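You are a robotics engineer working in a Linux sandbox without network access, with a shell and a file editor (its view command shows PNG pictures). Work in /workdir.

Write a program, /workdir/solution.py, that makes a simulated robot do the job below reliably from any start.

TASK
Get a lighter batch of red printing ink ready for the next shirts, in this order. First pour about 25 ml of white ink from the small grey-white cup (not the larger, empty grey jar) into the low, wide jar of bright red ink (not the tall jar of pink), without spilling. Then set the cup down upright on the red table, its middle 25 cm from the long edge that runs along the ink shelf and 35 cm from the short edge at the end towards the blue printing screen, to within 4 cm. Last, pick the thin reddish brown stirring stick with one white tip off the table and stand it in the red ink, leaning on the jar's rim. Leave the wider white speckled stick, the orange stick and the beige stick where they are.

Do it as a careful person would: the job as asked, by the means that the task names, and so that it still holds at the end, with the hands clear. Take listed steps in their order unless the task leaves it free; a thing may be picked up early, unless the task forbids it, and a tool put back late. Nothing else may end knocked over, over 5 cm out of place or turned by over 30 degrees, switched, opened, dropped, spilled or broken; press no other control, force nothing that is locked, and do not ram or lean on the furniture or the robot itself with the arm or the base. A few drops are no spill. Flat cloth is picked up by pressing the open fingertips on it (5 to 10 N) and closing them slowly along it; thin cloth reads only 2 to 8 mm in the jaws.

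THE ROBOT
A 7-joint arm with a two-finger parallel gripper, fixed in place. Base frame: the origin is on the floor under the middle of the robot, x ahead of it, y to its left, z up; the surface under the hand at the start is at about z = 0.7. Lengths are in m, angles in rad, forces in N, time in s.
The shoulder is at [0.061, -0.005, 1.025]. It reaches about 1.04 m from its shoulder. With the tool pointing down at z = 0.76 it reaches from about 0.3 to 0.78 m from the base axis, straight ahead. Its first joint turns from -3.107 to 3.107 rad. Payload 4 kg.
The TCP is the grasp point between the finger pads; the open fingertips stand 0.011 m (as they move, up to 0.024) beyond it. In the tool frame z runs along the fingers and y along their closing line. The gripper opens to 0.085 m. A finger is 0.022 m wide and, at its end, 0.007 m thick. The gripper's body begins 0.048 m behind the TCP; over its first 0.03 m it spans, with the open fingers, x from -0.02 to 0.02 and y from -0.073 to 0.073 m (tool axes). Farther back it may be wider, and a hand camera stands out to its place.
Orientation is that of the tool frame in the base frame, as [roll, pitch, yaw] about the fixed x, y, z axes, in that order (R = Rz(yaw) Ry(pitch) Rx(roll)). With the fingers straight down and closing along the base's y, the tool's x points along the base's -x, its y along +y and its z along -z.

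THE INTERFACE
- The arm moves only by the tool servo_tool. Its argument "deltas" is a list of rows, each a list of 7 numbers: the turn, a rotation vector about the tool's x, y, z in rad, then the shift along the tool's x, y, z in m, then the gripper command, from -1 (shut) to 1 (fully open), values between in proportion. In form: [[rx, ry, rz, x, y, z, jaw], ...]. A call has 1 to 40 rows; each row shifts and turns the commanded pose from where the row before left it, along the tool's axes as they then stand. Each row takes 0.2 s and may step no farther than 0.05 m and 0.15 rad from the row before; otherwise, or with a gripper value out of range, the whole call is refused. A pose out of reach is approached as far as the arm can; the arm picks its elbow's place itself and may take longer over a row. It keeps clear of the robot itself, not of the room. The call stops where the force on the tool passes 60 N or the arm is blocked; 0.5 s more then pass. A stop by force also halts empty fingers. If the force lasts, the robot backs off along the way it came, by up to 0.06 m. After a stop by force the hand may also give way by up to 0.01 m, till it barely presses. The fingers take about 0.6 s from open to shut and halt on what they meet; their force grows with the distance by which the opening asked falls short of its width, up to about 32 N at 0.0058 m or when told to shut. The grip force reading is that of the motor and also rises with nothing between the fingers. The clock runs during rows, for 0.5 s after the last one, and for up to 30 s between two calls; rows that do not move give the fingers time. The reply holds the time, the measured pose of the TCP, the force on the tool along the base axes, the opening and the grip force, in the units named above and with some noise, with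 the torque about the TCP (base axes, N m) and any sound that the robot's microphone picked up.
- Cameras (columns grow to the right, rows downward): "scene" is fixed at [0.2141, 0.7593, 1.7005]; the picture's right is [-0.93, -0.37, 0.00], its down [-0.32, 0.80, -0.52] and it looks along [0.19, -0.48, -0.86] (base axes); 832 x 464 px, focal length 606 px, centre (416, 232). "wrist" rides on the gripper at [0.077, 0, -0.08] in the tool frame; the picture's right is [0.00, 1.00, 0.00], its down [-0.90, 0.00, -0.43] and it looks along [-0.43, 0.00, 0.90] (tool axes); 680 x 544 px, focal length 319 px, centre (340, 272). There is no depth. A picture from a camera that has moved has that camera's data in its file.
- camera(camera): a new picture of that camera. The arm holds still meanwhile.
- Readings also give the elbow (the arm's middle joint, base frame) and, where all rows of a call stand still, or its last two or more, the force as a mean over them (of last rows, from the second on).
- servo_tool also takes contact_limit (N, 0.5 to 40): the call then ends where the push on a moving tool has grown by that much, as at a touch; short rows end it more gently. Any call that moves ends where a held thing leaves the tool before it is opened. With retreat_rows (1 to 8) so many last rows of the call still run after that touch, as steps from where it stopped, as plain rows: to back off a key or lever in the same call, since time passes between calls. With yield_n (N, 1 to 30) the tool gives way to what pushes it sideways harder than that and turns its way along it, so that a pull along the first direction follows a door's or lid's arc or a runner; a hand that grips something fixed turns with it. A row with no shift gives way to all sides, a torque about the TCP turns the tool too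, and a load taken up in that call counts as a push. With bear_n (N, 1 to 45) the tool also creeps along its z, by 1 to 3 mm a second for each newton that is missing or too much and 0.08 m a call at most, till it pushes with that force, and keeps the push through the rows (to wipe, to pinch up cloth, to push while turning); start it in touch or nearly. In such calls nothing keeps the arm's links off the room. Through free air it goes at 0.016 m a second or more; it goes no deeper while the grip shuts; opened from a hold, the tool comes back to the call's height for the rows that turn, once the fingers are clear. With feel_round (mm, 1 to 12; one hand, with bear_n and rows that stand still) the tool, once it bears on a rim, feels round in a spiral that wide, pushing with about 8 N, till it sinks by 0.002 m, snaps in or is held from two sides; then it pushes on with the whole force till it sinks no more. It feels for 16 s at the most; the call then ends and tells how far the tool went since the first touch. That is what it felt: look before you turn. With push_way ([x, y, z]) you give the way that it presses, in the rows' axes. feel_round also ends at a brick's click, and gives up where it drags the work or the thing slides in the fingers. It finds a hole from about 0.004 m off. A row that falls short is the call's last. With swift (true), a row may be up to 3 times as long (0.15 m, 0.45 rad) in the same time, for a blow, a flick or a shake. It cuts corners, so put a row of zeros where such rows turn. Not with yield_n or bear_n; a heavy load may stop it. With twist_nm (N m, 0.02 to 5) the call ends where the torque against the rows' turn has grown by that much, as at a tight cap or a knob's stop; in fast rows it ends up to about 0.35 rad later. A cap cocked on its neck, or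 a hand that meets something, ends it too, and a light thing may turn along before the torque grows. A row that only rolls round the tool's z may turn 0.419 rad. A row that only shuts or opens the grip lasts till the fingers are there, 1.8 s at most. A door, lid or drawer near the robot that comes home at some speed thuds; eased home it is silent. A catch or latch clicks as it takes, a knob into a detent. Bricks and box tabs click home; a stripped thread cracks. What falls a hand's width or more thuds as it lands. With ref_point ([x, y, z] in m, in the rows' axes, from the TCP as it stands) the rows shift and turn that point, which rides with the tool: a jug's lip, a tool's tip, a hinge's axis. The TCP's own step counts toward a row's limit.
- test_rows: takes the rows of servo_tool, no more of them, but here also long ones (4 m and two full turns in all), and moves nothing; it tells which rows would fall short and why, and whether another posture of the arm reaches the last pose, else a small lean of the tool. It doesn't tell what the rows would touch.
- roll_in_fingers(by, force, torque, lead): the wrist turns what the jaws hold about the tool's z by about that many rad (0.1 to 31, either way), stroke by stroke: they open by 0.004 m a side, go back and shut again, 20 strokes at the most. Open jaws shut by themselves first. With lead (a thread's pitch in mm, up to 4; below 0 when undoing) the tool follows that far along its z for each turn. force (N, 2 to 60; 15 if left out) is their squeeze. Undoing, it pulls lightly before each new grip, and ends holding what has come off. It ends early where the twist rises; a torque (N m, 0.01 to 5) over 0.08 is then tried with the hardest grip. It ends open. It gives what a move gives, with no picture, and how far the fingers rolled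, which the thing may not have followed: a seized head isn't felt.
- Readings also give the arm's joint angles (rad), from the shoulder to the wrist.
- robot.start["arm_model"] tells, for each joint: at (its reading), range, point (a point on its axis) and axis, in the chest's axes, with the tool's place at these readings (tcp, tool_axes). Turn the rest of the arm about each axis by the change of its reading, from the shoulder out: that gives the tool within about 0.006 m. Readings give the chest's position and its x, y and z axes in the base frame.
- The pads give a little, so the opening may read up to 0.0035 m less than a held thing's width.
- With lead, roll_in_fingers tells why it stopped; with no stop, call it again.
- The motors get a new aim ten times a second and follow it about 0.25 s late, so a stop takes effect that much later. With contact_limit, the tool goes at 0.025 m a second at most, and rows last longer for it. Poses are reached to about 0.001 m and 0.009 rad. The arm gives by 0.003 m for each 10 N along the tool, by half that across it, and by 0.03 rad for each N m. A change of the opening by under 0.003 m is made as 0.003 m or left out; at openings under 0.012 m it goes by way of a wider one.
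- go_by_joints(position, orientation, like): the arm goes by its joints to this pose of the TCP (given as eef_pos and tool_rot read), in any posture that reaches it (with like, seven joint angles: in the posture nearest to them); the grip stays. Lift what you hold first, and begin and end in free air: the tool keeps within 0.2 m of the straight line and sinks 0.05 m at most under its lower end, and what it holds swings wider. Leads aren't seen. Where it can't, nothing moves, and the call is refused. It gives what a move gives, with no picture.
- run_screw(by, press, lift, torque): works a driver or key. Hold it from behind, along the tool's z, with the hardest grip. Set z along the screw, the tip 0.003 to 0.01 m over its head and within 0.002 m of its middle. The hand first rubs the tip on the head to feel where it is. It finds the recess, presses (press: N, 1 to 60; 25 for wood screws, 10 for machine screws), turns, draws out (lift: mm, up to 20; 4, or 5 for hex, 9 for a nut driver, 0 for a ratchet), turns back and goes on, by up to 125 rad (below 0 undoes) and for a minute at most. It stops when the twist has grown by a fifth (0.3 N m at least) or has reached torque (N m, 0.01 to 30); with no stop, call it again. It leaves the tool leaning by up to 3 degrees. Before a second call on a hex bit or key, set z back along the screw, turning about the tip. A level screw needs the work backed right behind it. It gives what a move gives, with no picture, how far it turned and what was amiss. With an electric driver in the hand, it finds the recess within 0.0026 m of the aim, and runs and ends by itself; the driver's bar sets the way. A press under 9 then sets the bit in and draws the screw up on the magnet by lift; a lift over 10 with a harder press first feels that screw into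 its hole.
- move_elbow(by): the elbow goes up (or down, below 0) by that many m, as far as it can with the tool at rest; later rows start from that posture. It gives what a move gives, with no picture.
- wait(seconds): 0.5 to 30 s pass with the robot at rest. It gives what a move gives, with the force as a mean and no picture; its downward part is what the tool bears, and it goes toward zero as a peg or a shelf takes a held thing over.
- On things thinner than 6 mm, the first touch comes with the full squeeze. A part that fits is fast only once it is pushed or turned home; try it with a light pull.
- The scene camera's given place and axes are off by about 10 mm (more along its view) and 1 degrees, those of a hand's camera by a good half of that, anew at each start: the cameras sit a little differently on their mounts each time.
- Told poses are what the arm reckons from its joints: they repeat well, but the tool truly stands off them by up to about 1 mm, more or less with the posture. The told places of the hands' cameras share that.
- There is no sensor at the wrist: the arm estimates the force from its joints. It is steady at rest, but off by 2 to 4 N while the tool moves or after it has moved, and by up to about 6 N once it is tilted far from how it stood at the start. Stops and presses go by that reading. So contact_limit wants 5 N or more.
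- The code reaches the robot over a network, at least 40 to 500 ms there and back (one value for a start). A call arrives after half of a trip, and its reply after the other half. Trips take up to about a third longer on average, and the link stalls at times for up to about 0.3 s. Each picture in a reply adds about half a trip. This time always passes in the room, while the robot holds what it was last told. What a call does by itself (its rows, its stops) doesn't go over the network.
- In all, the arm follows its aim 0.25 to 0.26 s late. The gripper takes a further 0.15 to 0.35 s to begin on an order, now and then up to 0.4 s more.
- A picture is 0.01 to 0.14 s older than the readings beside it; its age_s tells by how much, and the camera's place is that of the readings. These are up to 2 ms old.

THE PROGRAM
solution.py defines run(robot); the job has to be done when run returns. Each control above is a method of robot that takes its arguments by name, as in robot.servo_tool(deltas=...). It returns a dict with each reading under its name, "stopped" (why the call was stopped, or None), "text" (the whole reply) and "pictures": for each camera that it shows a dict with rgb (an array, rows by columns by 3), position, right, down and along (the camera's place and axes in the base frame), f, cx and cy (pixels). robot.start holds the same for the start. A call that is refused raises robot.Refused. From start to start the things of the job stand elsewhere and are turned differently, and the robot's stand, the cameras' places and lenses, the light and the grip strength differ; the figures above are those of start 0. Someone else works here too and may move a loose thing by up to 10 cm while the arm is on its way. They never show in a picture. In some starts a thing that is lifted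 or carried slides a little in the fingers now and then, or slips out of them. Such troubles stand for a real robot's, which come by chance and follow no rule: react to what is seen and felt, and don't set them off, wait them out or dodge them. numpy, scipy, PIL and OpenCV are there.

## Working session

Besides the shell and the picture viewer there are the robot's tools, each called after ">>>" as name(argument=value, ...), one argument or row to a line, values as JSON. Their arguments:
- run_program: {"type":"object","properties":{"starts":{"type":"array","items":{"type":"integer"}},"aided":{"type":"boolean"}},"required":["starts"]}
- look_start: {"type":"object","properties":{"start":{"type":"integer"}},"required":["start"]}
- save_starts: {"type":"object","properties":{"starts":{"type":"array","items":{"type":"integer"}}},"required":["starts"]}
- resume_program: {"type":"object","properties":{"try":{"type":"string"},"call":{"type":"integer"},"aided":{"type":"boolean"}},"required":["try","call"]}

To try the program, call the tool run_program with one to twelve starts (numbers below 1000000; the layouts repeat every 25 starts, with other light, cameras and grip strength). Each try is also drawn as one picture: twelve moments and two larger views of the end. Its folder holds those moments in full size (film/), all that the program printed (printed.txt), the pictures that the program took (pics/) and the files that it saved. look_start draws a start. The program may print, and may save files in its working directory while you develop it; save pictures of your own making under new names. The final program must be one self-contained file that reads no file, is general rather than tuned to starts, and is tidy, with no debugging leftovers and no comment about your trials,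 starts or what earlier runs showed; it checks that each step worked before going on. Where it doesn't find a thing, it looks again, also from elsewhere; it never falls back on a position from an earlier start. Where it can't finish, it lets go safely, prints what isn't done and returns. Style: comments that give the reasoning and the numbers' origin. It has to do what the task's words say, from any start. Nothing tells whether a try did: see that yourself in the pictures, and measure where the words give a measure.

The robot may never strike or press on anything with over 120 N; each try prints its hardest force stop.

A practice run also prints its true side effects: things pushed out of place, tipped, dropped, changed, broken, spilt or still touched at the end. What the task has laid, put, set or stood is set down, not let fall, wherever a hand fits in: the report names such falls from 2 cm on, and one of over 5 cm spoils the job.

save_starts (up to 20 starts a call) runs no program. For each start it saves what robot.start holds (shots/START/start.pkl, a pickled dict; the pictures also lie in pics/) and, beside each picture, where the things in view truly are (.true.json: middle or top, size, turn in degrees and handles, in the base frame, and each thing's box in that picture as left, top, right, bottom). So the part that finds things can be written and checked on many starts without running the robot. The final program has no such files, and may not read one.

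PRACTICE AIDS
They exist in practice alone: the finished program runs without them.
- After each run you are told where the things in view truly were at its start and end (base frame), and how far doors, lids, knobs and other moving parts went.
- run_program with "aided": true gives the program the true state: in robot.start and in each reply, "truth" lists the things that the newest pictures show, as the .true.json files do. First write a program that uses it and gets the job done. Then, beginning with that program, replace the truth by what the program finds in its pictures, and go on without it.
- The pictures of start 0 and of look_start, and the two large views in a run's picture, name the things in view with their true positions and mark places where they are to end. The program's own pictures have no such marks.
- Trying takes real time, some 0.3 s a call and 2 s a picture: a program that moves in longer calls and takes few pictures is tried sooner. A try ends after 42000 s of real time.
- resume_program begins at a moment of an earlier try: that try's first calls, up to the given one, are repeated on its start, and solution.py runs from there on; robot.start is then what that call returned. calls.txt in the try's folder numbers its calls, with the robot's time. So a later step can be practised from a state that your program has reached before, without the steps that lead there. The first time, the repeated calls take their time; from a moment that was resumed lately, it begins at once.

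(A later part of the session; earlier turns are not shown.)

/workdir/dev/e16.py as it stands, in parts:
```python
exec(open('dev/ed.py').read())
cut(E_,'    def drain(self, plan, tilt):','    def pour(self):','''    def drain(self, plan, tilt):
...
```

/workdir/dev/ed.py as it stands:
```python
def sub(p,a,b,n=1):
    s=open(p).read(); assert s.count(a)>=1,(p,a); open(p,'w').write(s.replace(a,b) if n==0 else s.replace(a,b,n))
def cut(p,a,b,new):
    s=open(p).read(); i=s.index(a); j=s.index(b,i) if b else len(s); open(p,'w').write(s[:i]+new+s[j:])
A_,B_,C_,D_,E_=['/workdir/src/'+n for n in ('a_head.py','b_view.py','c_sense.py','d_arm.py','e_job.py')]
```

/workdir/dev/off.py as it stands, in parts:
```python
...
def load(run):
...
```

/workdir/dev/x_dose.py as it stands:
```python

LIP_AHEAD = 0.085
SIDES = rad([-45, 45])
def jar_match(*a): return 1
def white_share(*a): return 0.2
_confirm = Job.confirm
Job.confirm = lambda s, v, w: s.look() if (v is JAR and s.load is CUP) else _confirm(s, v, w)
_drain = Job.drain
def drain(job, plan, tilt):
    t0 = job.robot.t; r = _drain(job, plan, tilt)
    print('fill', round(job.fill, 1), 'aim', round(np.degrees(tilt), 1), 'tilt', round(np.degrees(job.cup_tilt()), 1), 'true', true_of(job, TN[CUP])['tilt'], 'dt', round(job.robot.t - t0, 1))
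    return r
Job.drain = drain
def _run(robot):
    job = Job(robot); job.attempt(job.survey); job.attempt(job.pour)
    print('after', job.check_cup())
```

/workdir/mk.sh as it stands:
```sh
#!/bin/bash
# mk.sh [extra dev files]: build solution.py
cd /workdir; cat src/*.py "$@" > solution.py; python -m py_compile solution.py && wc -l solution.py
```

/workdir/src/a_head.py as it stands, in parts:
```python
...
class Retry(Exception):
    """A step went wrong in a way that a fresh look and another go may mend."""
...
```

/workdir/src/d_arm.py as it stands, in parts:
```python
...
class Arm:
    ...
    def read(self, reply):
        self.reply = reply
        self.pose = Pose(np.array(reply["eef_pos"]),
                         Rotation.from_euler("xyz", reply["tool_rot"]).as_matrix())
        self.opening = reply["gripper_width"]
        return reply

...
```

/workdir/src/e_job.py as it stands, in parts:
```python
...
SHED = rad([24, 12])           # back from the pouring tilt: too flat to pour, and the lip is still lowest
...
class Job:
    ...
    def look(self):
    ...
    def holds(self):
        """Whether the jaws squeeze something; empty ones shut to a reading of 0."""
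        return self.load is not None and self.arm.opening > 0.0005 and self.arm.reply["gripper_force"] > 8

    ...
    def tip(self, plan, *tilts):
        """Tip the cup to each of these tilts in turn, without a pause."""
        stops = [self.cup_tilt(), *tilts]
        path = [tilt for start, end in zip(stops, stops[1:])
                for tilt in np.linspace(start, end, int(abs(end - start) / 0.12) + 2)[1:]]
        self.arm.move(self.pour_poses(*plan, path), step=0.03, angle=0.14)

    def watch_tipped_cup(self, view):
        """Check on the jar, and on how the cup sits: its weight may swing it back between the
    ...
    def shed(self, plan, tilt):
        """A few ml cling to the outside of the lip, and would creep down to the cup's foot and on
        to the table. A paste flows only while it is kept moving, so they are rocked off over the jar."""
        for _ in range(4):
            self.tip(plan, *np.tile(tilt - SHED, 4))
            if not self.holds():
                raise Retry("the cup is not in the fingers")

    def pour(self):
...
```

```bash
cd /workdir && python3 - <<'EOF'
exec(open('dev/ed.py').read())
sub(E_, '''            self.tip(plan, *np.tile(tilt - SHED, 4))
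            if not self.holds():
                raise Retry("the cup is not in the fingers")
''', '''            self.tip(plan, *np.tile(tilt - SHED, 4))
            self.watch_tipped_cup(self.look())
''')
EOF
./mk.sh dev/wrap.py dev/x_dose.py; grep -H "" runs/020*/printed.txt | cut -c1-200 | head -70
```

```text
1547 solution.py
runs/020_start53/printed.txt:Setback: the views of the cup and the jar do not agree.
runs/020_start53/printed.txt:Setback: the views of the cup and the jar do not agree.
runs/020_start53/printed.txt:Setback: the views of the cup and the jar do not agree.
runs/020_start53/printed.txt:Setback: the views of the cup and the jar do not agree.
runs/020_start53/printed.txt:Setback: the views of the cup and the jar do not agree.
runs/020_start53/printed.txt:Setback: the views of the cup and the jar do not agree.
runs/020_start53/printed.txt:Setback: the views of the cup and the jar do not agree.
runs/020_start53/printed.txt:Setback: the views of the cup and the jar do not agree.
runs/020_start53/printed.txt:Traceback (most recent call last):
runs/020_start53/printed.txt:  File "solution.py", line 1420, in run
runs/020_start53/printed.txt:    try: _run(rec)
runs/020_start53/printed.txt:         ~~~~^^^^^
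runs/020_start53/printed.txt:  File "solution.py", line 1438, in _run
runs/020_start53/printed.txt:    job = Job(robot); job.attempt(job.survey); job.attempt(job.pour)
runs/020_start53/printed.txt:                      ~~~~~~~~~~~^^^^^^^^^^^^
runs/020_start53/printed.txt:  File "solution.py", line 1331, in attempt
runs/020_start53/printed.txt:    raise GiveUp(reason)
runs/020_start53/printed.txt:<run_path>.GiveUp: the views of the cup and the jar do not agree
runs/020_start53/printed.txt:end at 475.7 calls 185 low elbow 1.2991
runs/020_start54/printed.txt:Setback: the arm did not get there (stopped in row 10: the held thing left the tool; the commanded pose is now the measured one).
runs/020_start54/printed.txt:Setback: the cup has slid too far down in the fingers to be tipped.
runs/020_start54/printed.txt:keep 113.8 [140.  139.9 138.8 138.8 139.4 138.8 138.6] aim 70.3 tilt 70.2 true 70 dt 12.0
runs/020_start54/printed.txt:after 114.86084879353872
runs/020_start54/printed.txt:end at 180.5 calls 103 low elbow 1.2239
runs/020_start75/printed.txt:keep 125.2 [150.1 150.2 150.5] aim 73.7 tilt 73.7 true 74 dt 12.3
runs/020_start75/printed.txt:after None
runs/020_start75/printed.txt:end at 111.6 calls 55 low elbow 1.1359
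runs/020_start76/printed.txt:keep 114.6 [140.  139.5 139.6] aim 70.2 tilt 69.8 true 70 dt 12.6
runs/020_start76/printed.txt:after 116.64002917702611
runs/020_start76/printed.txt:end at 118.0 calls 56 low elbow 1.197
runs/020_start77/printed.txt:keep 102.4 [127.4 127.8 127.2] aim 78.8 tilt 78.9 true 79 dt 12.9
runs/020_start77/printed.txt:after None
runs/020_start77/printed.txt:end at 114.3 calls 55 low elbow 1.1689
runs/020_start80/printed.txt:keep 92.6 [117.5 117.6 117.8] aim 81.0 tilt 81.0 true 81 dt 12.8
runs/020_start80/printed.txt:after None
runs/020_start80/printed.txt:end at 118.6 calls 55 low elbow 1.087
runs/020_start81/printed.txt:keep 90.2 [115.3 115.2 113.9] aim 81.6 tilt 81.7 true 82 dt 13.0
runs/020_start81/printed.txt:after None
runs/020_start81/printed.txt:end at 121.9 calls 55 low elbow 1.2459
runs/020_start82/printed.txt:keep 96.0 [120.9 121.  121.4] aim 80.3 tilt 80.5 true 80 dt 12.7
runs/020_start82/printed.txt:after None
runs/020_start82/printed.txt:end at 110.8 calls 55 low elbow 1.1409
runs/020_start84/printed.txt:keep 98.7 [123.4 123.7 124. ] aim 79.7 tilt 79.3 true 79 dt 13.2
runs/020_start84/printed.txt:after None
runs/020_start84/printed.txt:end at 117.8 calls 55 low elbow 1.142
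runs/020_start85/printed.txt:keep 107.5 [132.5 132.3 133. ] aim 77.7 tilt 77.6 true 78 dt 13.2
runs/020_start85/printed.txt:after None
runs/020_start85/printed.txt:end at 122.2 calls 55 low elbow 1.1141
runs/020_start86/printed.txt:keep 111.8 [137.  136.8 136.5] aim 70.7 tilt 70.7 true 70 dt 12.9
runs/020_start86/printed.txt:after 116.3250164160599
runs/020_start86/printed.txt:end at 117.2 calls 56 low elbow 1.1781
runs/020_start87/printed.txt:keep 103.8 [127.9 128.8 129.5] aim 78.5 tilt 78.4 true 78 dt 12.6
runs/020_start87/printed.txt:after None
runs/020_start87/printed.txt:end at 111.8 calls 55 low elbow 1.0509
```

>>> run_program(
  starts=[53,54,75,76,77,80,81,82,84,85,86,87],
  aided=true,
)

```text
start 53: the program ran to its end; ended at 141 s after 64 calls; force stops 0; side effects: spilled 27 ml or g; white cup is still touched; something was spilt; picture: runs/033_start53/film.png
truly, at the start (base frame, m): white mixing cup middle [0.348, -0.009, 0.747], turned -161.0 degrees; red ink jar middle [0.506, -0.102, 0.743], turned -138.0 degrees; folding table top [0.47, -0.15, 0.7], turned -90.0 degrees; stirring stick middle [0.362, -0.36, 0.702], turned -90.0 degrees; red jar top [0.506, -0.102, 0.704], turned -138.0 degrees; stirring stick middle [0.758, -0.093, 0.811], turned 134.0 degrees; pink jar middle [0.72, 0.006, 0.778], turned -90.0 degrees; green jar middle [0.747, -0.103, 0.78], turned -90.0 degrees; empty grey jar middle [0.643, 0.215, 0.766], turned -90.0 degrees; blue jar middle [0.788, -0.205, 0.778], turned -90.0 degrees; sponge middle [0.322, 0.135, 0.718]; paper sheet middle [0.335, 0.122, 0.7], its own corners [[0.215, 0.129, 0.7], [0.304, 0.006, 0.7], [0.455, 0.115, 0.7], [0.366, 0.238, 0.7]], 100% lying open; stirring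 stick middle [0.74, -0.306, 0.757], turned -131.0 degrees
truly, at the end (base frame, m): white mixing cup middle [0.511, -0.057, 0.85], turned 148.0 degrees; red ink jar middle [0.506, -0.102, 0.743], turned -138.0 degrees; folding table top [0.47, -0.15, 0.7], turned -90.0 degrees; stirring stick middle [0.362, -0.36, 0.702], turned -90.0 degrees; pink jar middle [0.72, 0.006, 0.778], turned -90.0 degrees; stirring stick middle [0.758, -0.093, 0.811], turned 134.0 degrees; green jar middle [0.747, -0.103, 0.78], turned -90.0 degrees; paper sheet middle [0.335, 0.122, 0.7], its own corners [[0.215, 0.129, 0.7], [0.304, 0.006, 0.7], [0.455, 0.115, 0.7], [0.366, 0.238, 0.7]], 100% lying open; sponge middle [0.322, 0.135, 0.718]; empty grey jar middle [0.643, 0.215, 0.766], turned -90.0 degrees; blue jar middle [0.788, -0.205, 0.778], turned -90.0 degrees; stirring stick middle [0.74, -0.306, 0.757], turned -131.0 degrees; yellow mixing cup middle [0.773, -0.334, 0.729], turned -90.0 degrees; open mixing tub middle [0.39, 0.325, 0.748], turned -90.0 degrees; oil pouch middle [0.612, -0.483, 0.802], turned -90.0 degrees
fill 135.9 aim 76.7 tilt 77.1 true 77 dt 12.4
after None
end at 140.9 calls 62 low elbow 1.209

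start 54: the program ran to its end; ended at 124 s after 65 calls; force stops 0; side effects: spilled 23 ml or g; white cup is still touched; something was spilt; picture: runs/033_start54/film.png
truly, at the start (base frame, m): white mixing cup middle [0.565, 0.543, 0.747], turned 36.0 degrees; red ink jar middle [0.68, 0.412, 0.743], turned 73.0 degrees; folding table top [0.615, 0.333, 0.7], turned -45.0 degrees; stirring stick middle [0.688, 0.108, 0.702], turned -45.0 degrees
truly, at the end (base frame, m): white mixing cup middle [0.653, 0.449, 0.85], turned 67.0 degrees; red ink jar middle [0.68, 0.412, 0.743], turned 73.0 degrees; folding table top [0.615, 0.333, 0.7], turned -45.0 degrees; stirring stick middle [0.688, 0.108, 0.702], turned -45.0 degrees; stirring stick middle [0.778, 0.577, 0.811], turned 179.0 degrees; green jar middle [0.778, 0.562, 0.78], turned -45.0 degrees; pink jar middle [0.681, 0.62, 0.778], turned -45.0 degrees; blue jar middle [0.879, 0.519, 0.778], turned -45.0 degrees; stirring stick middle [0.916, 0.413, 0.757], turned -86.0 degrees; empty grey jar middle [0.479, 0.713, 0.766], turned -45.0 degrees; yellow mixing cup middle [0.959, 0.417, 0.729], turned -45.0 degrees; paper sheet middle [0.327, 0.429, 0.7], its own corners [[0.238, 0.349, 0.7], [0.388, 0.326, 0.7], [0.417, 0.509, 0.7], [0.267, 0.533, 0.7]], 100% lying open; sponge middle [0.309, 0.429, 0.718]; oil pouch middle [0.951, 0.198, 0.802], turned -45.0 degrees
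fill 138.4 aim 76.1 tilt 76.0 true 76 dt 12.1
after None
end at 123.9 calls 64 low elbow 1.2179

start 75: the program ran to its end; ended at 128 s after 63 calls; force stops 0; side effects: spilled 26 ml or g; white cup is still touched; something was spilt; picture: runs/033_start75/film.png
truly, at the start (base frame, m): white mixing cup middle [0.32, 0.492, 0.747], turned 142.0 degrees; red ink jar middle [0.452, 0.381, 0.743], turned 81.0 degrees; folding table top [0.474, 0.262, 0.7], turned -45.0 degrees; stirring stick middle [0.546, 0.037, 0.702], turned -45.0 degrees; red jar top [0.452, 0.381, 0.704], turned 81.0 degrees; sponge middle [0.168, 0.359, 0.718]; paper sheet middle [0.186, 0.359, 0.7], its own corners [[0.096, 0.279, 0.7], [0.246, 0.255, 0.7], [0.275, 0.439, 0.7], [0.125, 0.462, 0.7]], 100% lying open; open mixing tub middle [0.081, 0.541, 0.748], turned -45.0 degrees; empty grey jar middle [0.338, 0.642, 0.766], turned -45.0 degrees; flat stick middle [-0.003, 0.517, 0.702], turned 46.0 degrees
truly, at the end (base frame, m): white mixing cup middle [0.484, 0.355, 0.85], turned 108.0 degrees; red ink jar middle [0.452, 0.381, 0.743], turned 81.0 degrees; stirring stick middle [0.546, 0.037, 0.702], turned -45.0 degrees; red jar top [0.452, 0.381, 0.704], turned 81.0 degrees; stirring stick middle [0.637, 0.507, 0.811], turned 179.0 degrees; pink jar middle [0.54, 0.549, 0.778], turned -45.0 degrees; green jar middle [0.636, 0.491, 0.78], turned -45.0 degrees; blue jar middle [0.737, 0.448, 0.778], turned -45.0 degrees; stirring stick middle [0.775, 0.342, 0.757], turned -86.0 degrees; empty grey jar middle [0.338, 0.642, 0.766], turned -45.0 degrees; paper sheet middle [0.186, 0.359, 0.7], its own corners [[0.096, 0.279, 0.7], [0.246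, 0.255, 0.7], [0.275, 0.439, 0.7], [0.125, 0.462, 0.7]], 100% lying open; sponge middle [0.168, 0.359, 0.718]; yellow mixing cup middle [0.818, 0.346, 0.729], turned -45.0 degrees; oil pouch middle [0.809, 0.127, 0.802], turned -45.0 degrees
fill 150.4 aim 73.4 tilt 73.5 true 74 dt 12.2
after None
end at 127.5 calls 62 low elbow 1.1379

start 76: the program ran to its end; ended at 140 s after 65 calls; force stops 0; side effects: spilled 31 ml or g; white cup is still touched; something was spilt; picture: runs/033_start76/film.png
truly, at the start (base frame, m): white mixing cup middle [0.342, 0.516, 0.747], turned -41.0 degrees; red ink jar middle [0.418, 0.387, 0.743], turned -141.0 degrees; folding table top [0.403, 0.333, 0.7], turned -45.0 degrees; stirring stick middle [0.475, 0.108, 0.702], turned -45.0 degrees; red jar top [0.418, 0.387, 0.704], turned -141.0 degrees; oil pouch middle [0.739, 0.198, 0.802], turned -45.0 degrees; stirring stick middle [0.704, 0.413, 0.757], turned -86.0 degrees; stirring stick middle [0.566, 0.577, 0.811], turned 179.0 degrees; green jar middle [0.565, 0.562, 0.78], turned -45.0 degrees; blue jar middle [0.667, 0.519, 0.778], turned -45.0 degrees; pink jar middle [0.469, 0.62, 0.778], turned -45.0 degrees; yellow mixing cup middle [0.747, 0.417, 0.729], turned -45.0 degrees
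truly, at the end (base frame, m): white mixing cup middle [0.454, 0.363, 0.851], turned -55.0 degrees; red ink jar middle [0.418, 0.387, 0.743], turned -141.0 degrees; stirring stick middle [0.475, 0.108, 0.702], turned -45.0 degrees; stirring stick middle [0.566, 0.577, 0.811], turned 179.0 degrees; green jar middle [0.565, 0.562, 0.78], turned -45.0 degrees; pink jar middle [0.469, 0.62, 0.778], turned -45.0 degrees; stirring stick middle [0.704, 0.413, 0.757], turned -86.0 degrees; blue jar middle [0.667, 0.519, 0.778], turned -45.0 degrees; yellow mixing cup middle [0.747, 0.417, 0.729], turned -45.0 degrees; oil pouch middle [0.739, 0.198, 0.802], turned -45.0 degrees; paper sheet middle [0.115, 0.429, 0.7], its own corners [[0.026, 0.349, 0.7], [0.176, 0.326, 0.7], [0.205, 0.509, 0.7], [0.055, 0.533, 0.7]], 100% lying open; sponge middle [0.097, 0.429, 0.718]; empty grey jar middle [0.267, 0.713, 0.766], turned -45.0 degrees; orange jar middle [0.88, 0.326, 0.763], turned -45.0 degrees
fill 135.5 aim 70.7 tilt 70.3 true 70 dt 12.6
after 112.68005946799181
end at 139.1 calls 64 low elbow 1.1969

start 77: the program ran to its end; ended at 135 s after 63 calls; force stops 0; side effects: spilled 27 ml or g; white cup is still touched; something was spilt; picture: runs/033_start77/film.png
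truly, at the start (base frame, m): white mixing cup middle [0.414, 0.419, 0.747], turned 52.0 degrees; red ink jar middle [0.624, 0.405, 0.743], turned -70.0 degrees; folding table top [0.58, 0.297, 0.7], turned -45.0 degrees; stirring stick middle [0.652, 0.073, 0.702], turned -45.0 degrees
truly, at the end (base frame, m): white mixing cup middle [0.652, 0.37, 0.849], turned 20.0 degrees; red ink jar middle [0.624, 0.405, 0.743], turned -70.0 degrees; folding table top [0.58, 0.297, 0.7], turned -45.0 degrees; stirring stick middle [0.652, 0.073, 0.702], turned -45.0 degrees; stirring stick middle [0.743, 0.542, 0.811], turned 179.0 degrees; green jar middle [0.742, 0.526, 0.78], turned -45.0 degrees; pink jar middle [0.646, 0.584, 0.778], turned -45.0 degrees; blue jar middle [0.843, 0.483, 0.778], turned -45.0 degrees; stirring stick middle [0.881, 0.378, 0.757], turned -86.0 degrees; yellow mixing cup middle [0.924, 0.382, 0.729], turned -45.0 degrees; oil pouch middle [0.915, 0.163, 0.802], turned -45.0 degrees; empty grey jar middle [0.444, 0.678, 0.766], turned -45.0 degrees; paper sheet middle [0.292, 0.394, 0.7], its own corners [[0.202, 0.314, 0.7], [0.352, 0.29, 0.7], [0.381, 0.474, 0.7], [0.231, 0.498, 0.7]], 100% lying open; sponge middle [0.274, 0.394, 0.718]; orange jar middle [1.057, 0.291, 0.763], turned -45.0 degrees
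fill 127.0 aim 78.7 tilt 78.7 true 79 dt 13.3
after None
end at 134.4 calls 62 low elbow 1.1679

start 80: the program ran to its end; ended at 138 s after 63 calls; force stops 0; side effects: spilled 24 ml or g; white cup is still touched; something was spilt; picture: runs/033_start80/film.png
truly, at the start (base frame, m): white mixing cup middle [0.268, 0.329, 0.747], turned -146.0 degrees; red ink jar middle [0.447, 0.422, 0.743], turned 35.0 degrees; folding table top [0.403, 0.333, 0.7], turned -45.0 degrees; stirring stick middle [0.475, 0.108, 0.702], turned -45.0 degrees; red jar top [0.447, 0.422, 0.704], turned 35.0 degrees; oil pouch middle [0.739, 0.198, 0.802], turned -45.0 degrees
truly, at the end (base frame, m): white mixing cup middle [0.485, 0.399, 0.849], turned -134.0 degrees; red ink jar middle [0.447, 0.422, 0.743], turned 35.0 degrees; folding table top [0.403, 0.333, 0.7], turned -45.0 degrees; stirring stick middle [0.475, 0.108, 0.702], turned -45.0 degrees; stirring stick middle [0.566, 0.577, 0.811], turned 179.0 degrees; green jar middle [0.565, 0.562, 0.78], turned -45.0 degrees; blue jar middle [0.667, 0.519, 0.778], turned -45.0 degrees; pink jar middle [0.469, 0.62, 0.778], turned -45.0 degrees; stirring stick middle [0.704, 0.413, 0.757], turned -86.0 degrees; yellow mixing cup middle [0.747, 0.417, 0.729], turned -45.0 degrees; oil pouch middle [0.739, 0.198, 0.802], turned -45.0 degrees; empty grey jar middle [0.267, 0.713, 0.766], turned -45.0 degrees; paper sheet middle [0.115, 0.429, 0.7], its own corners [[0.026, 0.349, 0.7], [0.176, 0.326, 0.7], [0.205, 0.509, 0.7], [0.055, 0.533, 0.7]], 100% lying open; sponge middle [0.097, 0.429, 0.718]; orange jar middle [0.88, 0.326, 0.763], turned -45.0 degrees
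fill 117.5 aim 80.9 tilt 80.8 true 81 dt 12.5
after None
end at 137.6 calls 62 low elbow 1.0871

start 81: the program ran to its end; ended at 143 s after 65 calls; force stops 0; side effects: spilled 24 ml or g; white cup is still touched; something was spilt; picture: runs/033_start81/film.png
truly, at the start (base frame, m): white mixing cup middle [0.592, 0.132, 0.747], turned -8.0 degrees; red ink jar middle [0.498, -0.067, 0.743], turned 147.0 degrees; folding table top [0.47, -0.1, 0.7], turned -90.0 degrees; stirring stick middle [0.362, -0.31, 0.702], turned -90.0 degrees; red jar top [0.498, -0.067, 0.704], turned 147.0 degrees
truly, at the end (base frame, m): white mixing cup middle [0.488, -0.11, 0.85], turned -103.0 degrees; red ink jar middle [0.498, -0.067, 0.743], turned 147.0 degrees; folding table top [0.47, -0.1, 0.7], turned -90.0 degrees; stirring stick middle [0.362, -0.31, 0.702], turned -90.0 degrees; stirring stick middle [0.758, -0.043, 0.811], turned 134.0 degrees; green jar middle [0.747, -0.053, 0.78], turned -90.0 degrees; pink jar middle [0.72, 0.056, 0.778], turned -90.0 degrees; stirring stick middle [0.74, -0.256, 0.757], turned -131.0 degrees; blue jar middle [0.788, -0.155, 0.778], turned -90.0 degrees; oil pouch middle [0.612, -0.433, 0.802], turned -90.0 degrees; paper sheet middle [0.335, 0.172, 0.7], its own corners [[0.215, 0.179, 0.7], [0.304, 0.056, 0.7], [0.455, 0.165, 0.7], [0.366, 0.288, 0.7]], 100% lying open; yellow mixing cup middle [0.773, -0.284, 0.729], turned -90.0 degrees; sponge middle [0.322, 0.185, 0.718]; empty grey jar middle [0.643, 0.265, 0.766], turned -90.0 degrees
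truly, parts that move: sprayer trigger turns from 0 (shut) to 20 (open) degrees: -0 at the start, -0 to -0 on the way, -0 at the end
fill 114.5 aim 74.3 tilt 74.1 true 74 dt 12.3
after None
end at 141.9 calls 64 low elbow 1.162

start 82: the program ran to its end; ended at 127 s after 63 calls; force stops 0; side effects: spilled 25 ml or g; white cup is still touched; something was spilt; picture: runs/033_start82/film.png
truly, at the start (base frame, m): white mixing cup middle [0.345, 0.389, 0.747], turned 46.0 degrees; red ink jar middle [0.524, 0.346, 0.743], turned 64.0 degrees; folding table top [0.474, 0.262, 0.7], turned -45.0 degrees; stirring stick middle [0.546, 0.037, 0.702], turned -45.0 degrees; red jar top [0.524, 0.346, 0.704], turned 64.0 degrees
truly, at the end (base frame, m): white mixing cup middle [0.557, 0.316, 0.847], turned 51.0 degrees; red ink jar middle [0.524, 0.346, 0.743], turned 64.0 degrees; folding table top [0.474, 0.262, 0.7], turned -45.0 degrees; stirring stick middle [0.546, 0.037, 0.702], turned -45.0 degrees; red jar top [0.524, 0.346, 0.704], turned 64.0 degrees; stirring stick middle [0.637, 0.507, 0.811], turned 179.0 degrees; green jar middle [0.636, 0.491, 0.78], turned -45.0 degrees; blue jar middle [0.737, 0.448, 0.778], turned -45.0 degrees; stirring stick middle [0.775, 0.342, 0.757], turned -86.0 degrees; pink jar middle [0.54, 0.549, 0.778], turned -45.0 degrees; yellow mixing cup middle [0.818, 0.346, 0.729], turned -45.0 degrees; oil pouch middle [0.809, 0.127, 0.802], turned -45.0 degrees; empty grey jar middle [0.338, 0.642, 0.766], turned -45.0 degrees; paper sheet middle [0.186, 0.359, 0.7], its own corners [[0.096, 0.279, 0.7], [0.246, 0.255, 0.7], [0.275, 0.439, 0.7], [0.125, 0.462, 0.7]], 100% lying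 open; orange jar middle [0.951, 0.256, 0.763], turned -45.0 degrees; sponge middle [0.168, 0.359, 0.718]
fill 120.8 aim 80.1 tilt 80.0 true 80 dt 12.5
after None
end at 127.1 calls 62 low elbow 1.141

start 84: the program ran to its end; ended at 137 s after 64 calls; force stops 0; side effects: spilled 26 ml or g; white cup is still touched; something was spilt; picture: runs/033_start84/film.png
truly, at the start (base frame, m): white mixing cup middle [0.346, 0.564, 0.747], turned -133.0 degrees; red ink jar middle [0.423, 0.457, 0.743], turned -147.0 degrees; folding table top [0.368, 0.368, 0.7], turned -45.0 degrees; stirring stick middle [0.44, 0.143, 0.702], turned -45.0 degrees; red jar top [0.423, 0.457, 0.704], turned -147.0 degrees; sponge middle [0.061, 0.465, 0.718]; paper sheet middle [0.08, 0.465, 0.7], its own corners [[-0.01, 0.385, 0.7], [0.14, 0.361, 0.7], [0.169, 0.545, 0.7], [0.019, 0.568, 0.7]], 100% lying open; pink jar middle [0.434, 0.655, 0.778], turned -45.0 degrees; stirring stick middle [0.531, 0.613, 0.811], turned 179.0 degrees; green jar middle [0.53, 0.597, 0.78], turned -45.0 degrees
truly, at the end (base frame, m): white mixing cup middle [0.462, 0.436, 0.849], turned -125.0 degrees; red ink jar middle [0.423, 0.457, 0.743], turned -147.0 degrees; folding table top [0.368, 0.368, 0.7], turned -45.0 degrees; stirring stick middle [0.44, 0.143, 0.702], turned -45.0 degrees; stirring stick middle [0.531, 0.612, 0.811], turned 179.0 degrees; green jar middle [0.53, 0.597, 0.78], turned -45.0 degrees; blue jar middle [0.631, 0.554, 0.778], turned -45.0 degrees; stirring stick middle [0.669, 0.448, 0.757], turned -86.0 degrees; pink jar middle [0.434, 0.655, 0.778], turned -45.0 degrees; yellow mixing cup middle [0.712, 0.452, 0.729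], turned -45.0 degrees; oil pouch middle [0.703, 0.233, 0.802], turned -45.0 degrees; empty grey jar middle [0.232, 0.748, 0.766], turned -45.0 degrees; orange jar middle [0.845, 0.362, 0.763], turned -45.0 degrees; paper sheet middle [0.08, 0.465, 0.7], its own corners [[-0.01, 0.385, 0.7], [0.14, 0.361, 0.7], [0.169, 0.545, 0.7], [0.019, 0.568, 0.7]], 100% lying open; sponge middle [0.061, 0.465, 0.718]
fill 123.2 aim 79.6 tilt 79.6 true 80 dt 13.5
after None
end at 136.1 calls 62 low elbow 1.1419

start 85: the program ran to its end; ended at 140 s after 64 calls; force stops 0; side effects: spilled 28 ml or g; white cup is still touched; something was spilt; picture: runs/033_start85/film.png
truly, at the start (base frame, m): white mixing cup middle [0.286, 0.52, 0.747], turned 152.0 degrees; red ink jar middle [0.462, 0.384, 0.743], turned -10.0 degrees; folding table top [0.474, 0.262, 0.7], turned -45.0 degrees; stirring stick middle [0.546, 0.037, 0.702], turned -45.0 degrees
truly, at the end (base frame, m): white mixing cup middle [0.436, 0.42, 0.849], turned 177.0 degrees; red ink jar middle [0.462, 0.384, 0.743], turned -10.0 degrees; folding table top [0.474, 0.262, 0.7], turned -45.0 degrees; stirring stick middle [0.546, 0.037, 0.702], turned -45.0 degrees; pink jar middle [0.54, 0.549, 0.778], turned -45.0 degrees; stirring stick middle [0.637, 0.506, 0.811], turned 179.0 degrees; green jar middle [0.636, 0.491, 0.78], turned -45.0 degrees; empty grey jar middle [0.338, 0.642, 0.766], turned -45.0 degrees; paper sheet middle [0.186, 0.359, 0.7], its own corners [[0.096, 0.279, 0.7], [0.246, 0.255, 0.7], [0.276, 0.438, 0.7], [0.125, 0.462, 0.7]], 100% lying open; sponge middle [0.168, 0.358, 0.718]; blue jar middle [0.738, 0.448, 0.778], turned -45.0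 degrees; stirring stick middle [0.775, 0.342, 0.757], turned -86.0 degrees; open mixing tub middle [0.081, 0.541, 0.748], turned -45.0 degrees; yellow mixing cup middle [0.818, 0.346, 0.729], turned -45.0 degrees
truly, parts that move: sprayer trigger turns from 0 (shut) to 20 (open) degrees: -0 at the start, -0 to -0 on the way, -0 at the end
fill 131.3 aim 77.7 tilt 77.9 true 78 dt 15.0
after None
end at 139.7 calls 62 low elbow 0.9098

start 86: the program ran to its end; ended at 305 s after 140 calls; force stops 0; side effects: spilled 26 ml or g; white cup is still touched; something was spilt; picture: runs/033_start86/film.png
truly, at the start (base frame, m): white mixing cup middle [0.322, 0.401, 0.747], turned -42.0 degrees; red ink jar middle [0.551, 0.419, 0.743], turned -83.0 degrees; folding table top [0.474, 0.332, 0.7], turned -45.0 degrees; stirring stick middle [0.546, 0.108, 0.702], turned -45.0 degrees; sponge middle [0.168, 0.429, 0.718]; paper sheet middle [0.186, 0.429, 0.7], its own corners [[0.096, 0.349, 0.7], [0.246, 0.325, 0.7], [0.276, 0.509, 0.7], [0.125, 0.533, 0.7]], 100% lying open
truly, at the end (base frame, m): white mixing cup middle [0.586, 0.392, 0.85], turned -39.0 degrees; red ink jar middle [0.551, 0.419, 0.743], turned -83.0 degrees; folding table top [0.474, 0.332, 0.7], turned -45.0 degrees; stirring stick middle [0.546, 0.108, 0.702], turned -45.0 degrees; stirring stick middle [0.637, 0.577, 0.811], turned 179.0 degrees; green jar middle [0.636, 0.561, 0.78], turned -45.0 degrees; stirring stick middle [0.775, 0.413, 0.757], turned -86.0 degrees; blue jar middle [0.738, 0.518, 0.778], turned -45.0 degrees; pink jar middle [0.54, 0.619, 0.778], turned -45.0 degrees; yellow mixing cup middle [0.818, 0.416, 0.729], turned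 -45.0 degrees; oil pouch middle [0.809, 0.197, 0.802], turned -45.0 degrees; orange jar middle [0.951, 0.326, 0.763], turned -45.0 degrees; empty grey jar middle [0.338, 0.713, 0.766], turned -45.0 degrees; paper sheet middle [0.186, 0.429, 0.7], its own corners [[0.096, 0.349, 0.7], [0.246, 0.325, 0.7], [0.276, 0.509, 0.7], [0.125, 0.533, 0.7]], 100% lying open; sponge middle [0.168, 0.429, 0.718]
Setback: the table's edges cannot be made out.
Setback: the table's edges cannot be made out.
Setback: the arm did not get there (stopped in row 12: the held thing left the tool; the commanded pose is now the measured one).
fill 136.4 aim 76.6 tilt 76.4 true 77 dt 12.9
after None
end at 304.7 calls 138 low elbow 1.145

start 87: the program ran to its end; ended at 132 s after 63 calls; force stops 0; side effects: spilled 25 ml or g; white cup is still touched; something was spilt; picture: runs/033_start87/film.png
truly, at the start (base frame, m): white mixing cup middle [0.309, 0.576, 0.747], turned 134.0 degrees; red ink jar middle [0.457, 0.451, 0.743], turned 24.0 degrees; folding table top [0.403, 0.403, 0.7], turned -45.0 degrees; stirring stick middle [0.475, 0.179, 0.702], turned -45.0 degrees; red jar top [0.457, 0.451, 0.704], turned 24.0 degrees
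truly, at the end (base frame, m): white mixing cup middle [0.496, 0.429, 0.849], turned 89.0 degrees; red ink jar middle [0.457, 0.451, 0.743], turned 24.0 degrees; folding table top [0.403, 0.403, 0.7], turned -45.0 degrees; stirring stick middle [0.475, 0.179, 0.702], turned -45.0 degrees; stirring stick middle [0.566, 0.648, 0.811], turned 179.0 degrees; green jar middle [0.565, 0.632, 0.78], turned -45.0 degrees; stirring stick middle [0.704, 0.484, 0.757], turned -86.0 degrees; blue jar middle [0.667, 0.589, 0.778], turned -45.0 degrees; pink jar middle [0.469, 0.69, 0.778], turned -45.0 degrees; yellow mixing cup middle [0.747, 0.487, 0.729], turned -45.0 degrees; oil pouch middle [0.739, 0.269, 0.802], turned -45.0 degrees; orange jar middle [0.88, 0.397, 0.763], turned -45.0 degrees; paper sheet middle [0.115, 0.5, 0.7], its own corners [[0.025, 0.42, 0.7], [0.176, 0.396, 0.7], [0.205, 0.58, 0.7], [0.055, 0.604, 0.7]], 100% lying open; sponge middle [0.097, 0.5, 0.718]; empty grey jar middle [0.267, 0.784, 0.766], turned -45.0 degrees
fill 122.0 aim 79.9 tilt 79.6 true 77 dt 12.7
after None
end at 131.4 calls 62 low elbow 1.0638
```

```bash
cd /workdir && cat runs/033_start86/trace.txt | cut -c1-220 | head -90; cat dev/off.py
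```

```text
[13.6] search: ('cup', True, [-2.8, 3.4, 0.0])
[13.6] search: ('red jar', True, [-2.7, 0.6, 0.0])
[17.9] see: ('red jar', 10.9, [7.9, -2.1, 0.0])
[22.1] see: ('red jar', 8.3, [5.4, -10.0, 0.0])
[27.1] see: ('red jar', 9.6, [10.0, -1.5, 0.0])
[32.1] see: ('red jar', 9.8, [5.8, 7.4, 0.0])
[38.0] see: ('cup', 11.5, [8.0, -0.8, 0.0])
[42.6] see: ('cup', 8.0, [7.5, -8.8, 0.0])
[47.0] see: ('cup', 9.3, [9.8, 0.3, 0.0])
[53.2] see: ('cup', 10.0, [3.6, 8.1, 0.0])
[53.2] calibrate: ('mount', [-7.5, 4.6, -9.3], [-0.17, 0.22, 0.04], [0.1, -1.4, -0.1], [0.2, -0.9, -0.1])
[74.4] search: ('cup', True, [-1.3, -0.2, 0.0])
[74.4] search: ('red jar', True, [-2.6, 0.2, 0.0])
[82.5] see: ('red jar', 3.0, [0.2, -0.9, 0.0])
[86.3] see: ('red jar', 0.4, [0.6, -1.0, 0.0])
[90.7] see: ('red jar', 0.5, [0.1, -0.9, 0.0])
[95.8] see: ('red jar', 0.3, [0.0, -0.7, 0.0])
[101.7] see: ('cup', 1.9, [0.1, -1.5, 0.0])
[106.3] see: ('cup', 0.7, [0.7, -1.3, 0.0])
[110.8] see: ('cup', 0.7, [0.2, -0.9, 0.0])
[116.9] see: ('cup', 0.5, [-0.1, -1.3, 0.0])
[116.9] calibrate: ('mount', [-7.0, 5.0, -9.2], [-0.12, 0.15, 0.05], [0.2, -1.4, -0.4], [0.2, -1.0, -0.1])
[139.5] search: ('cup', True, [-0.2, -1.9, 0.0])
[139.5] search: ('red jar', True, [-2.9, -0.1, 0.0])
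[150.4] see: ('red jar', 3.8, [0.7, -1.3, 0.0])
[154.0] see: ('red jar', 0.9, [0.1, -0.6, 0.0])
[158.5] see: ('red jar', 0.2, [0.1, -0.8, 0.0])
[163.6] see: ('red jar', 0.1, [0.0, -0.7, 0.0])
[169.6] see: ('cup', 0.4, [-0.0, -1.6, 0.0])
[174.3] see: ('cup', 0.6, [0.5, -1.3, 0.0])
[178.7] see: ('cup', 0.3, [0.3, -1.1, 0.0])
[184.9] see: ('cup', 0.5, [-0.1, -1.5, 0.0])
[184.9] calibrate: ('mount', [-6.9, 5.2, -9.3], [-0.08, 0.14, 0.04], [0.1, -1.4, -0.3], [0.2, -0.9, 0.2])
[184.9] find_spot: ('uv', [117.5, 139.6], 'half', [589.3, 298.4])
[201.4] search_stick: ([-0.9, -4.3, -2.0], 45.1, -45.0)
[208.8] see: ('cup', 0.3, [-0.1, -1.6, -0.3])
[208.8] choose: ('take the cup', [11], 'az', 54, 'room', 19.7, 'stretch', 0.0)
[212.7] see: ('cup', 0.4, [0.3, -1.4, -0.3])
[218.3] see: ('cup', 0.2, [0.4, -1.2, -0.3])
[224.2] check_cup: ('hold', [-0.2, 0.6, -21.0], 'ml', 136.4, 'w', 0.0797, 30.7, ([0.3, -1.3, -0.6], 0))
[228.1] stop in attempt/pour/take_cup/move: stopped in row 12: the held thing left the tool; the command [0.3223, 0.3999, 0.8825]
[244.1] see: ('cup', 1.0, [-0.4, -1.6, 0.0])
[244.1] choose: ('take the cup', [11], 'az', 54, 'room', 20.1, 'stretch', 0.0)
[247.9] see: ('cup', 0.5, [-0.1, -1.2, 0.0])
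[253.5] see: ('cup', 0.3, [0.2, -1.1, 0.0])
[259.2] check_cup: ('hold', [-0.3, 0.9, -20.3], 'ml', None, 'w', 0.0784, 30.3, ([0.5, -0.8, -0.7], 0))
[263.0] check_cup: ('hold', [-0.3, 0.5, -20.7], 'ml', 145.3, 'w', 0.0784, 30.3, ([1.0, -1.2, -0.5], 0))
[263.0] choose: ('pour', [7, -45], 'az', 34, 'room', 17.6, 'stretch', 0.0)
[265.9] check_cup: ('hold', [0.1, 0.5, -20.6], 'ml', 144.9, 'w', 0.0784, 30.6, ([1.1, -1.6, -0.6], 0))
[265.9] see: ('red jar', 0.4, [0.3, -1.3, 0.2])
[270.4] watch_tipped_cup: ('paste', 'tilt', 54.76, 'true', 55, [0.3, 0.2, -21.1], 0.0784)
[272.5] watch_tipped_cup: ('paste', 'tilt', 74.95, 'true', 75, [0.6, 0.1, -21.5], 0.0784)
   over False[274.3] watch_tipped_cup: ('paste', 'tilt', 76.73, 'true', 77, [0.3, 0.2, -21.2], 0.0784)
   over True[276.3] watch_tipped_cup: ('paste', 'tilt', 76.61, 'true', 77, [0.7, -0.3, -21.4], 0.0784)
   over True[283.3] drain: (True, 'aim', 76.58, 'fill', 136.4)
[287.7] watch_tipped_cup: ('paste', 'tilt', 64.65, 'true', 65, [0.4, 0.4, -21.7], 0.0784)
[292.1] watch_tipped_cup: ('runny', 'tilt', 64.72, 'true', 65, [-0.6, 0.2, -21.3], 0.0775)
[296.7] watch_tipped_cup: ('runny', 'tilt', 64.38, 'true', 64, [-0.3, 0.4, -21.0], 0.0775)
[301.3] watch_tipped_cup: ('runny', 'tilt', 63.44, 'true', 63, [-0.0, 0.3, -21.0], 0.0775)
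[304.7] check_cup: ('hold', [-1.0, 0.3, -19.7], 'ml', None, 'w', 0.0775, 28.1, ([0.3, -0.9, -1.0], 0))
import pickle,sys,time,glob,os
exec(''.join(open(f).read() for f in sorted(glob.glob('/workdir/src/*.py'))),globals())
def load(run):
    L=pickle.load(open(f'/workdir/runs/{run}/log.pkl','rb')); m=np.zeros(6); V=[]; S=[]; last=None
    for t,d in L:
        if 'eef_pos' in d: last=d
        for c,p in d.get('pictures',{}).items():
            v=View(p,m if c=='wrist' else np.zeros(6)); v.tag=t; v.read=last; v.truth=d.get('truth')
            if c=='wrist':
                R=Rotation.from_euler('xyz',last['tool_rot']).as_matrix(); p0=np.array(last['eef_pos']); v.tool=Pose(p0,R)
                hide_hand(v,p0,R,last['gripper_width'])
                V.append(v)
            else: S.append(v)
    return V,S,m
def first_truth(V,S):
    T={}
    for v in S+V:
        for t in v.truth or []: T.setdefault((t['name'],tuple(t.get('size',(0,0,0)))),t)
    D={k[0]:t for k,t in T.items() if k[0]!='stirring stick' or k[1][2]==0.215}
    tb=D['folding table']; y=rad(tb['yaw']); O=np.array(tb['top']); A=np.array([heading(y),heading(y+np.pi/2),UP])
    return T,D,O,A
def calib(V,D,m):
    sight={ves:[r for r in [find_rim(v,ves,at_height(D[n]['centre'],0.7+ves.height),0.03) for v in V[1:10]] if r] for ves,n in ((CUP,'white mixing cup'),(JAR,'red ink jar'))}
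    m[:],c,ms=solve_mount(sight); return c
def cached(r):
    out=[]
    for d in pickle.load(open(f'/workdir/v/c_{r}.pkl','rb')):
        v=View(dict(rgb=d['rgb'],position=d['place'],right=d['axes'][:,0],down=d['axes'][:,1],along=d['axes'][:,2],f=d['f'],cx=d['mid'][0]+.5,cy=d['mid'][1]+.5),d['mount'])
        v.tool=Pose(*d['tool']); v.tag=d['tag']; v.true=d['true']; v.i=d['i']; v.t=d['t']; v.w=d['w']; hide_hand(v,*v.tool,d['w']); out.append(v)
    return out
```

```bash
cd /workdir && cat runs/033_start85/trace.txt | cut -c1-220 | head -60; python3 - <<'EOF'
import pickle
log=pickle.load(open('runs/033_start85/log.pkl','rb'))
for tag,d in log:
    if 'elbow' in d: print(d.get('t'),tag[-50:],d['elbow'],d['joint angles'])
EOF
```

```text
REFUSED go_by_joints fan/look_towards/look_from/jump it found no way there; nothing moved
[14.5] search: ('cup', True, [0.6, -2.1, 0.0])
[14.5] search: ('red jar', True, [-1.7, -0.4, 0.0])
[18.9] see: ('red jar', 7.5, [-3.5, -7.6, 0.0])
[23.2] see: ('red jar', 10.4, [-11.5, -0.9, 0.0])
[27.6] see: ('red jar', 11.1, [-4.9, -9.9, 0.0])
[33.5] see: ('red jar', 10.0, [5.0, -8.7, 0.0])
[39.6] see: ('cup', 5.8, [0.3, -7.9, 0.0])
[43.9] see: ('cup', 10.5, [-9.7, -4.5, 0.0])
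[48.4] see: ('cup', 11.2, [-0.6, -11.0, 0.0])
[54.2] see: ('cup', 10.3, [8.4, -6.0, 0.0])
[54.2] calibrate: ('mount', [0.1, -5.8, 12.7], [0.09, -0.73, 0.34], [-0.2, -0.4, 0.2], [-1.1, -0.4, 0.5])
[54.2] find_spot: ('uv', [117.7, 139.1], 'half', [590.7, 306.9])
[69.0] search_stick: ([-2.7, -2.7, -2.0], 45.1, -45.0)
[75.5] see: ('cup', 0.1, [-0.1, -0.4, 0.2])
[75.5] choose: ('take the cup', [61], 'az', 61, 'room', 27.2, 'stretch', 0.0)
[78.6] see: ('cup', 0.4, [0.0, -0.1, 0.2])
[84.4] see: ('cup', 0.1, [0.0, -0.0, 0.2])
[90.2] check_cup: ('hold', [-0.3, -1.0, -21.0], 'ml', 132.3, 'w', 0.0801, 31.7, ([0.0, -0.3, 0.0], 0))
[93.8] check_cup: ('hold', [-0.2, -1.3, -21.0], 'ml', 132.0, 'w', 0.0801, 31.9, ([-1.1, -0.3, -0.1], 0))
[93.8] choose: ('pour', [80, 45], 'az', 44, 'room', 17.9, 'stretch', 0.0)
[99.2] check_cup: ('hold', [-0.7, -1.2, -20.7], 'ml', 131.3, 'w', 0.0801, 31.5, ([-0.7, -0.1, 0.0], 0))
[99.2] see: ('red jar', 0.2, [-0.9, -0.5, 0.5])
[103.6] watch_tipped_cup: ('paste', 'tilt', 55.1, 'true', 55, [-0.8, -0.6, -22.0], 0.0801)
[107.8] watch_tipped_cup: ('paste', 'tilt', 76.22, 'true', 76, [0.1, -0.1, -21.4], 0.0801)
   over False[109.7] watch_tipped_cup: ('paste', 'tilt', 77.69, 'true', 78, [-0.5, -0.7, -22.3], 0.0801)
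   over True[111.7] watch_tipped_cup: ('paste', 'tilt', 77.69, 'true', 78, [-0.1, -0.1, -21.8], 0.0801)
   over True[118.6] drain: (True, 'aim', 77.75, 'fill', 131.3)
[122.9] watch_tipped_cup: (None, 'tilt', 65.74, 'true', 66, [-0.3, -0.6, -21.5], 0.0801)
[127.4] watch_tipped_cup: ('runny', 'tilt', 65.54, 'true', 65, [-0.4, -0.6, -21.8], 0.0801)
[131.8] watch_tipped_cup: ('runny', 'tilt', 65.84, 'true', 66, [-0.4, -0.8, -21.8], 0.0801)
[136.3] watch_tipped_cup: ('runny', 'tilt', 64.32, 'true', 64, [-2.3, -0.3, -21.4], 0.0796)
[139.7] check_cup: ('hold', [-3.4, -1.1, -20.9], 'ml', None, 'w', 0.0796, 30.2, ([-1.1, 0.4, -0.3], 0))
0.0 start [0.1779, -0.112, 1.4131] [-0.702, 0.41, -1.241, 1.571, 0.391, 1.44, 2.574]
8.8 fan/look_towards/look_from/jump [-0.0189, 0.0189, 1.438] [-0.307, -0.194, -0.072, 1.794, -0.002, 0.843, -0.016]
11.7 fan/look_towards/look_from/jump [-0.011, -0.033, 1.4379] [0.36, -0.185, -0.063, 1.791, 0.04, 0.84, -0.086]
14.5 fan/look_towards/look_from/jump [0.0349, -0.0449, 1.4419] [0.96, -0.119, -0.168, 1.733, 0.115, 0.841, -0.206]
18.9 locate/look_at/look_from/jump [0.177, 0.047, 1.426] [0.435, 0.311, -0.461, 1.805, 0.346, 0.637, -0.386]
23.2 calibrate/look_at/look_from/jump [0.182, 0.182, 1.3839] [1.004, 0.546, 0.129, 1.384, 0.396, 1.107, -1.412]
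27.6 calibrate/look_at/look_from/jump [0.214, 0.085, 1.4072] [0.539, 0.436, -0.363, 1.606, 0.319, 0.702, -0.33]
33.5 calibrate/look_at/look_from/jump [0.2521, 0.084, 1.3899] [0.44, 0.525, -0.243, 1.44, -0.323, 1.002, 1.246]
39.6 locate/look_at/look_from/jump [0.1502, 0.1, 1.4241] [0.88, 0.332, -0.417, 1.77, 0.354, 0.653, -0.419]
43.9 calibrate/look_at/look_from/jump [0.114, 0.2229, 1.3782] [1.358, 0.576, 0.063, 1.328, 0.429, 1.145, -1.449]
48.4 calibrate/look_at/look_from/jump [0.1721, 0.148, 1.4031] [0.951, 0.461, -0.356, 1.562, 0.337, 0.726, -0.363]
54.2 calibrate/look_at/look_from/jump [0.2121, 0.1571, 1.3841] [0.827, 0.55, -0.278, 1.403, -0.286, 0.998, 1.183]
62.4 survey/look_at/look_from/jump [0.2829, 0.201, 1.3201] [0.754, 0.787, 0.501, 0.995, -0.031, 1.114, -0.813]
69.0 survey/look_at/look_from/jump [0.331, 0.095, 1.3331] [0.356, 0.749, 0.056, 1.011, -0.419, 1.119, 0.997]
75.5 locate/look_at/look_from/jump [0.1509, 0.1001, 1.4229] [0.876, 0.335, -0.424, 1.765, 0.351, 0.658, -0.414]
78.6 pour/take_cup/travel/move [0.0499, 0.209, 1.39] [1.651, 0.513, 0.574, 2.211, 0.637, -0.272, -0.853]
84.4 attempt/pour/take_cup/feel [0.038, 0.324, 1.2931] [1.658, 0.871, 0.607, 2.251, 0.408, -0.635, -0.761]
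87.1 attempt/pour/take_cup/feel [0.0489, 0.3259, 1.2909] [1.625, 0.88, 0.585, 2.143, 0.456, -0.55, -0.792]
88.9 pour/take_cup/close_on/grip [0.0502, 0.3261, 1.29] [1.621, 0.88, 0.583, 2.143, 0.459, -0.555, -0.789]
90.2 take_cup/close_on/grip/wait [0.0498, 0.3262, 1.2909] [1.621, 0.88, 0.583, 2.143, 0.461, -0.555, -0.789]
93.8 attempt/pour/take_cup/move [0.075, 0.22, 1.383] [1.532, 0.543, 0.449, 2.098, 0.675, -0.202, -0.867]
99.2 pour/reach_jar/travel/move [0.2461, 0.0989, 1.3888] [0.517, 0.517, 0.506, 2.176, 1.761, -0.932, -0.702]
103.6 attempt/pour/tip/move [-0.015, 0.3402, 1.262] [1.815, 0.958, 1.194, 1.747, 2.55, -0.611, -2.065]
107.8 drain/drain/tip/move [-0.0529, 0.3899, 0.914] [1.888, 1.824, 2.063, 1.576, 1.892, -1.365, -1.765]
109.7 drain/drain/tip/move [-0.055, 0.389, 0.911] [1.894, 1.831, 2.058, 1.566, 1.913, -1.36, -1.778]
111.7 drain/drain/tip/move [-0.0561, 0.3899, 0.915] [1.895, 1.82, 2.047, 1.564, 1.916, -1.351, -1.768]
113.7 drain/drain/tip/move [-0.0569, 0.388, 0.9098] [1.901, 1.833, 2.054, 1.573, 1.913, -1.351, -1.78]
118.6 pour/drain/drain/wait [-0.0561, 0.3881, 0.9111] [1.899, 1.831, 2.053, 1.566, 1.916, -1.354, -1.778]
122.9 pour/shed/tip/move [-0.0491, 0.4021, 0.965] [1.871, 1.702, 2.014, 1.674, 1.808, -1.342, -1.663]
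127.4 pour/shed/tip/move [-0.0502, 0.4031, 0.969] [1.873, 1.689, 2.002, 1.669, 1.817, -1.332, -1.67]
131.8 pour/shed/tip/move [-0.0509, 0.403, 0.97] [1.874, 1.688, 2.0, 1.669, 1.822, -1.33, -1.665]
136.3 pour/shed/tip/move [-0.0529, 0.4021, 0.9712] [1.88, 1.686, 1.993, 1.665, 1.834, -1.321, -1.679]
139.7 attempt/pour/tip/move [0.1371, 0.387, 1.1708] [1.405, 1.199, 1.567, 1.969, 1.3, -1.676, -1.187]
```

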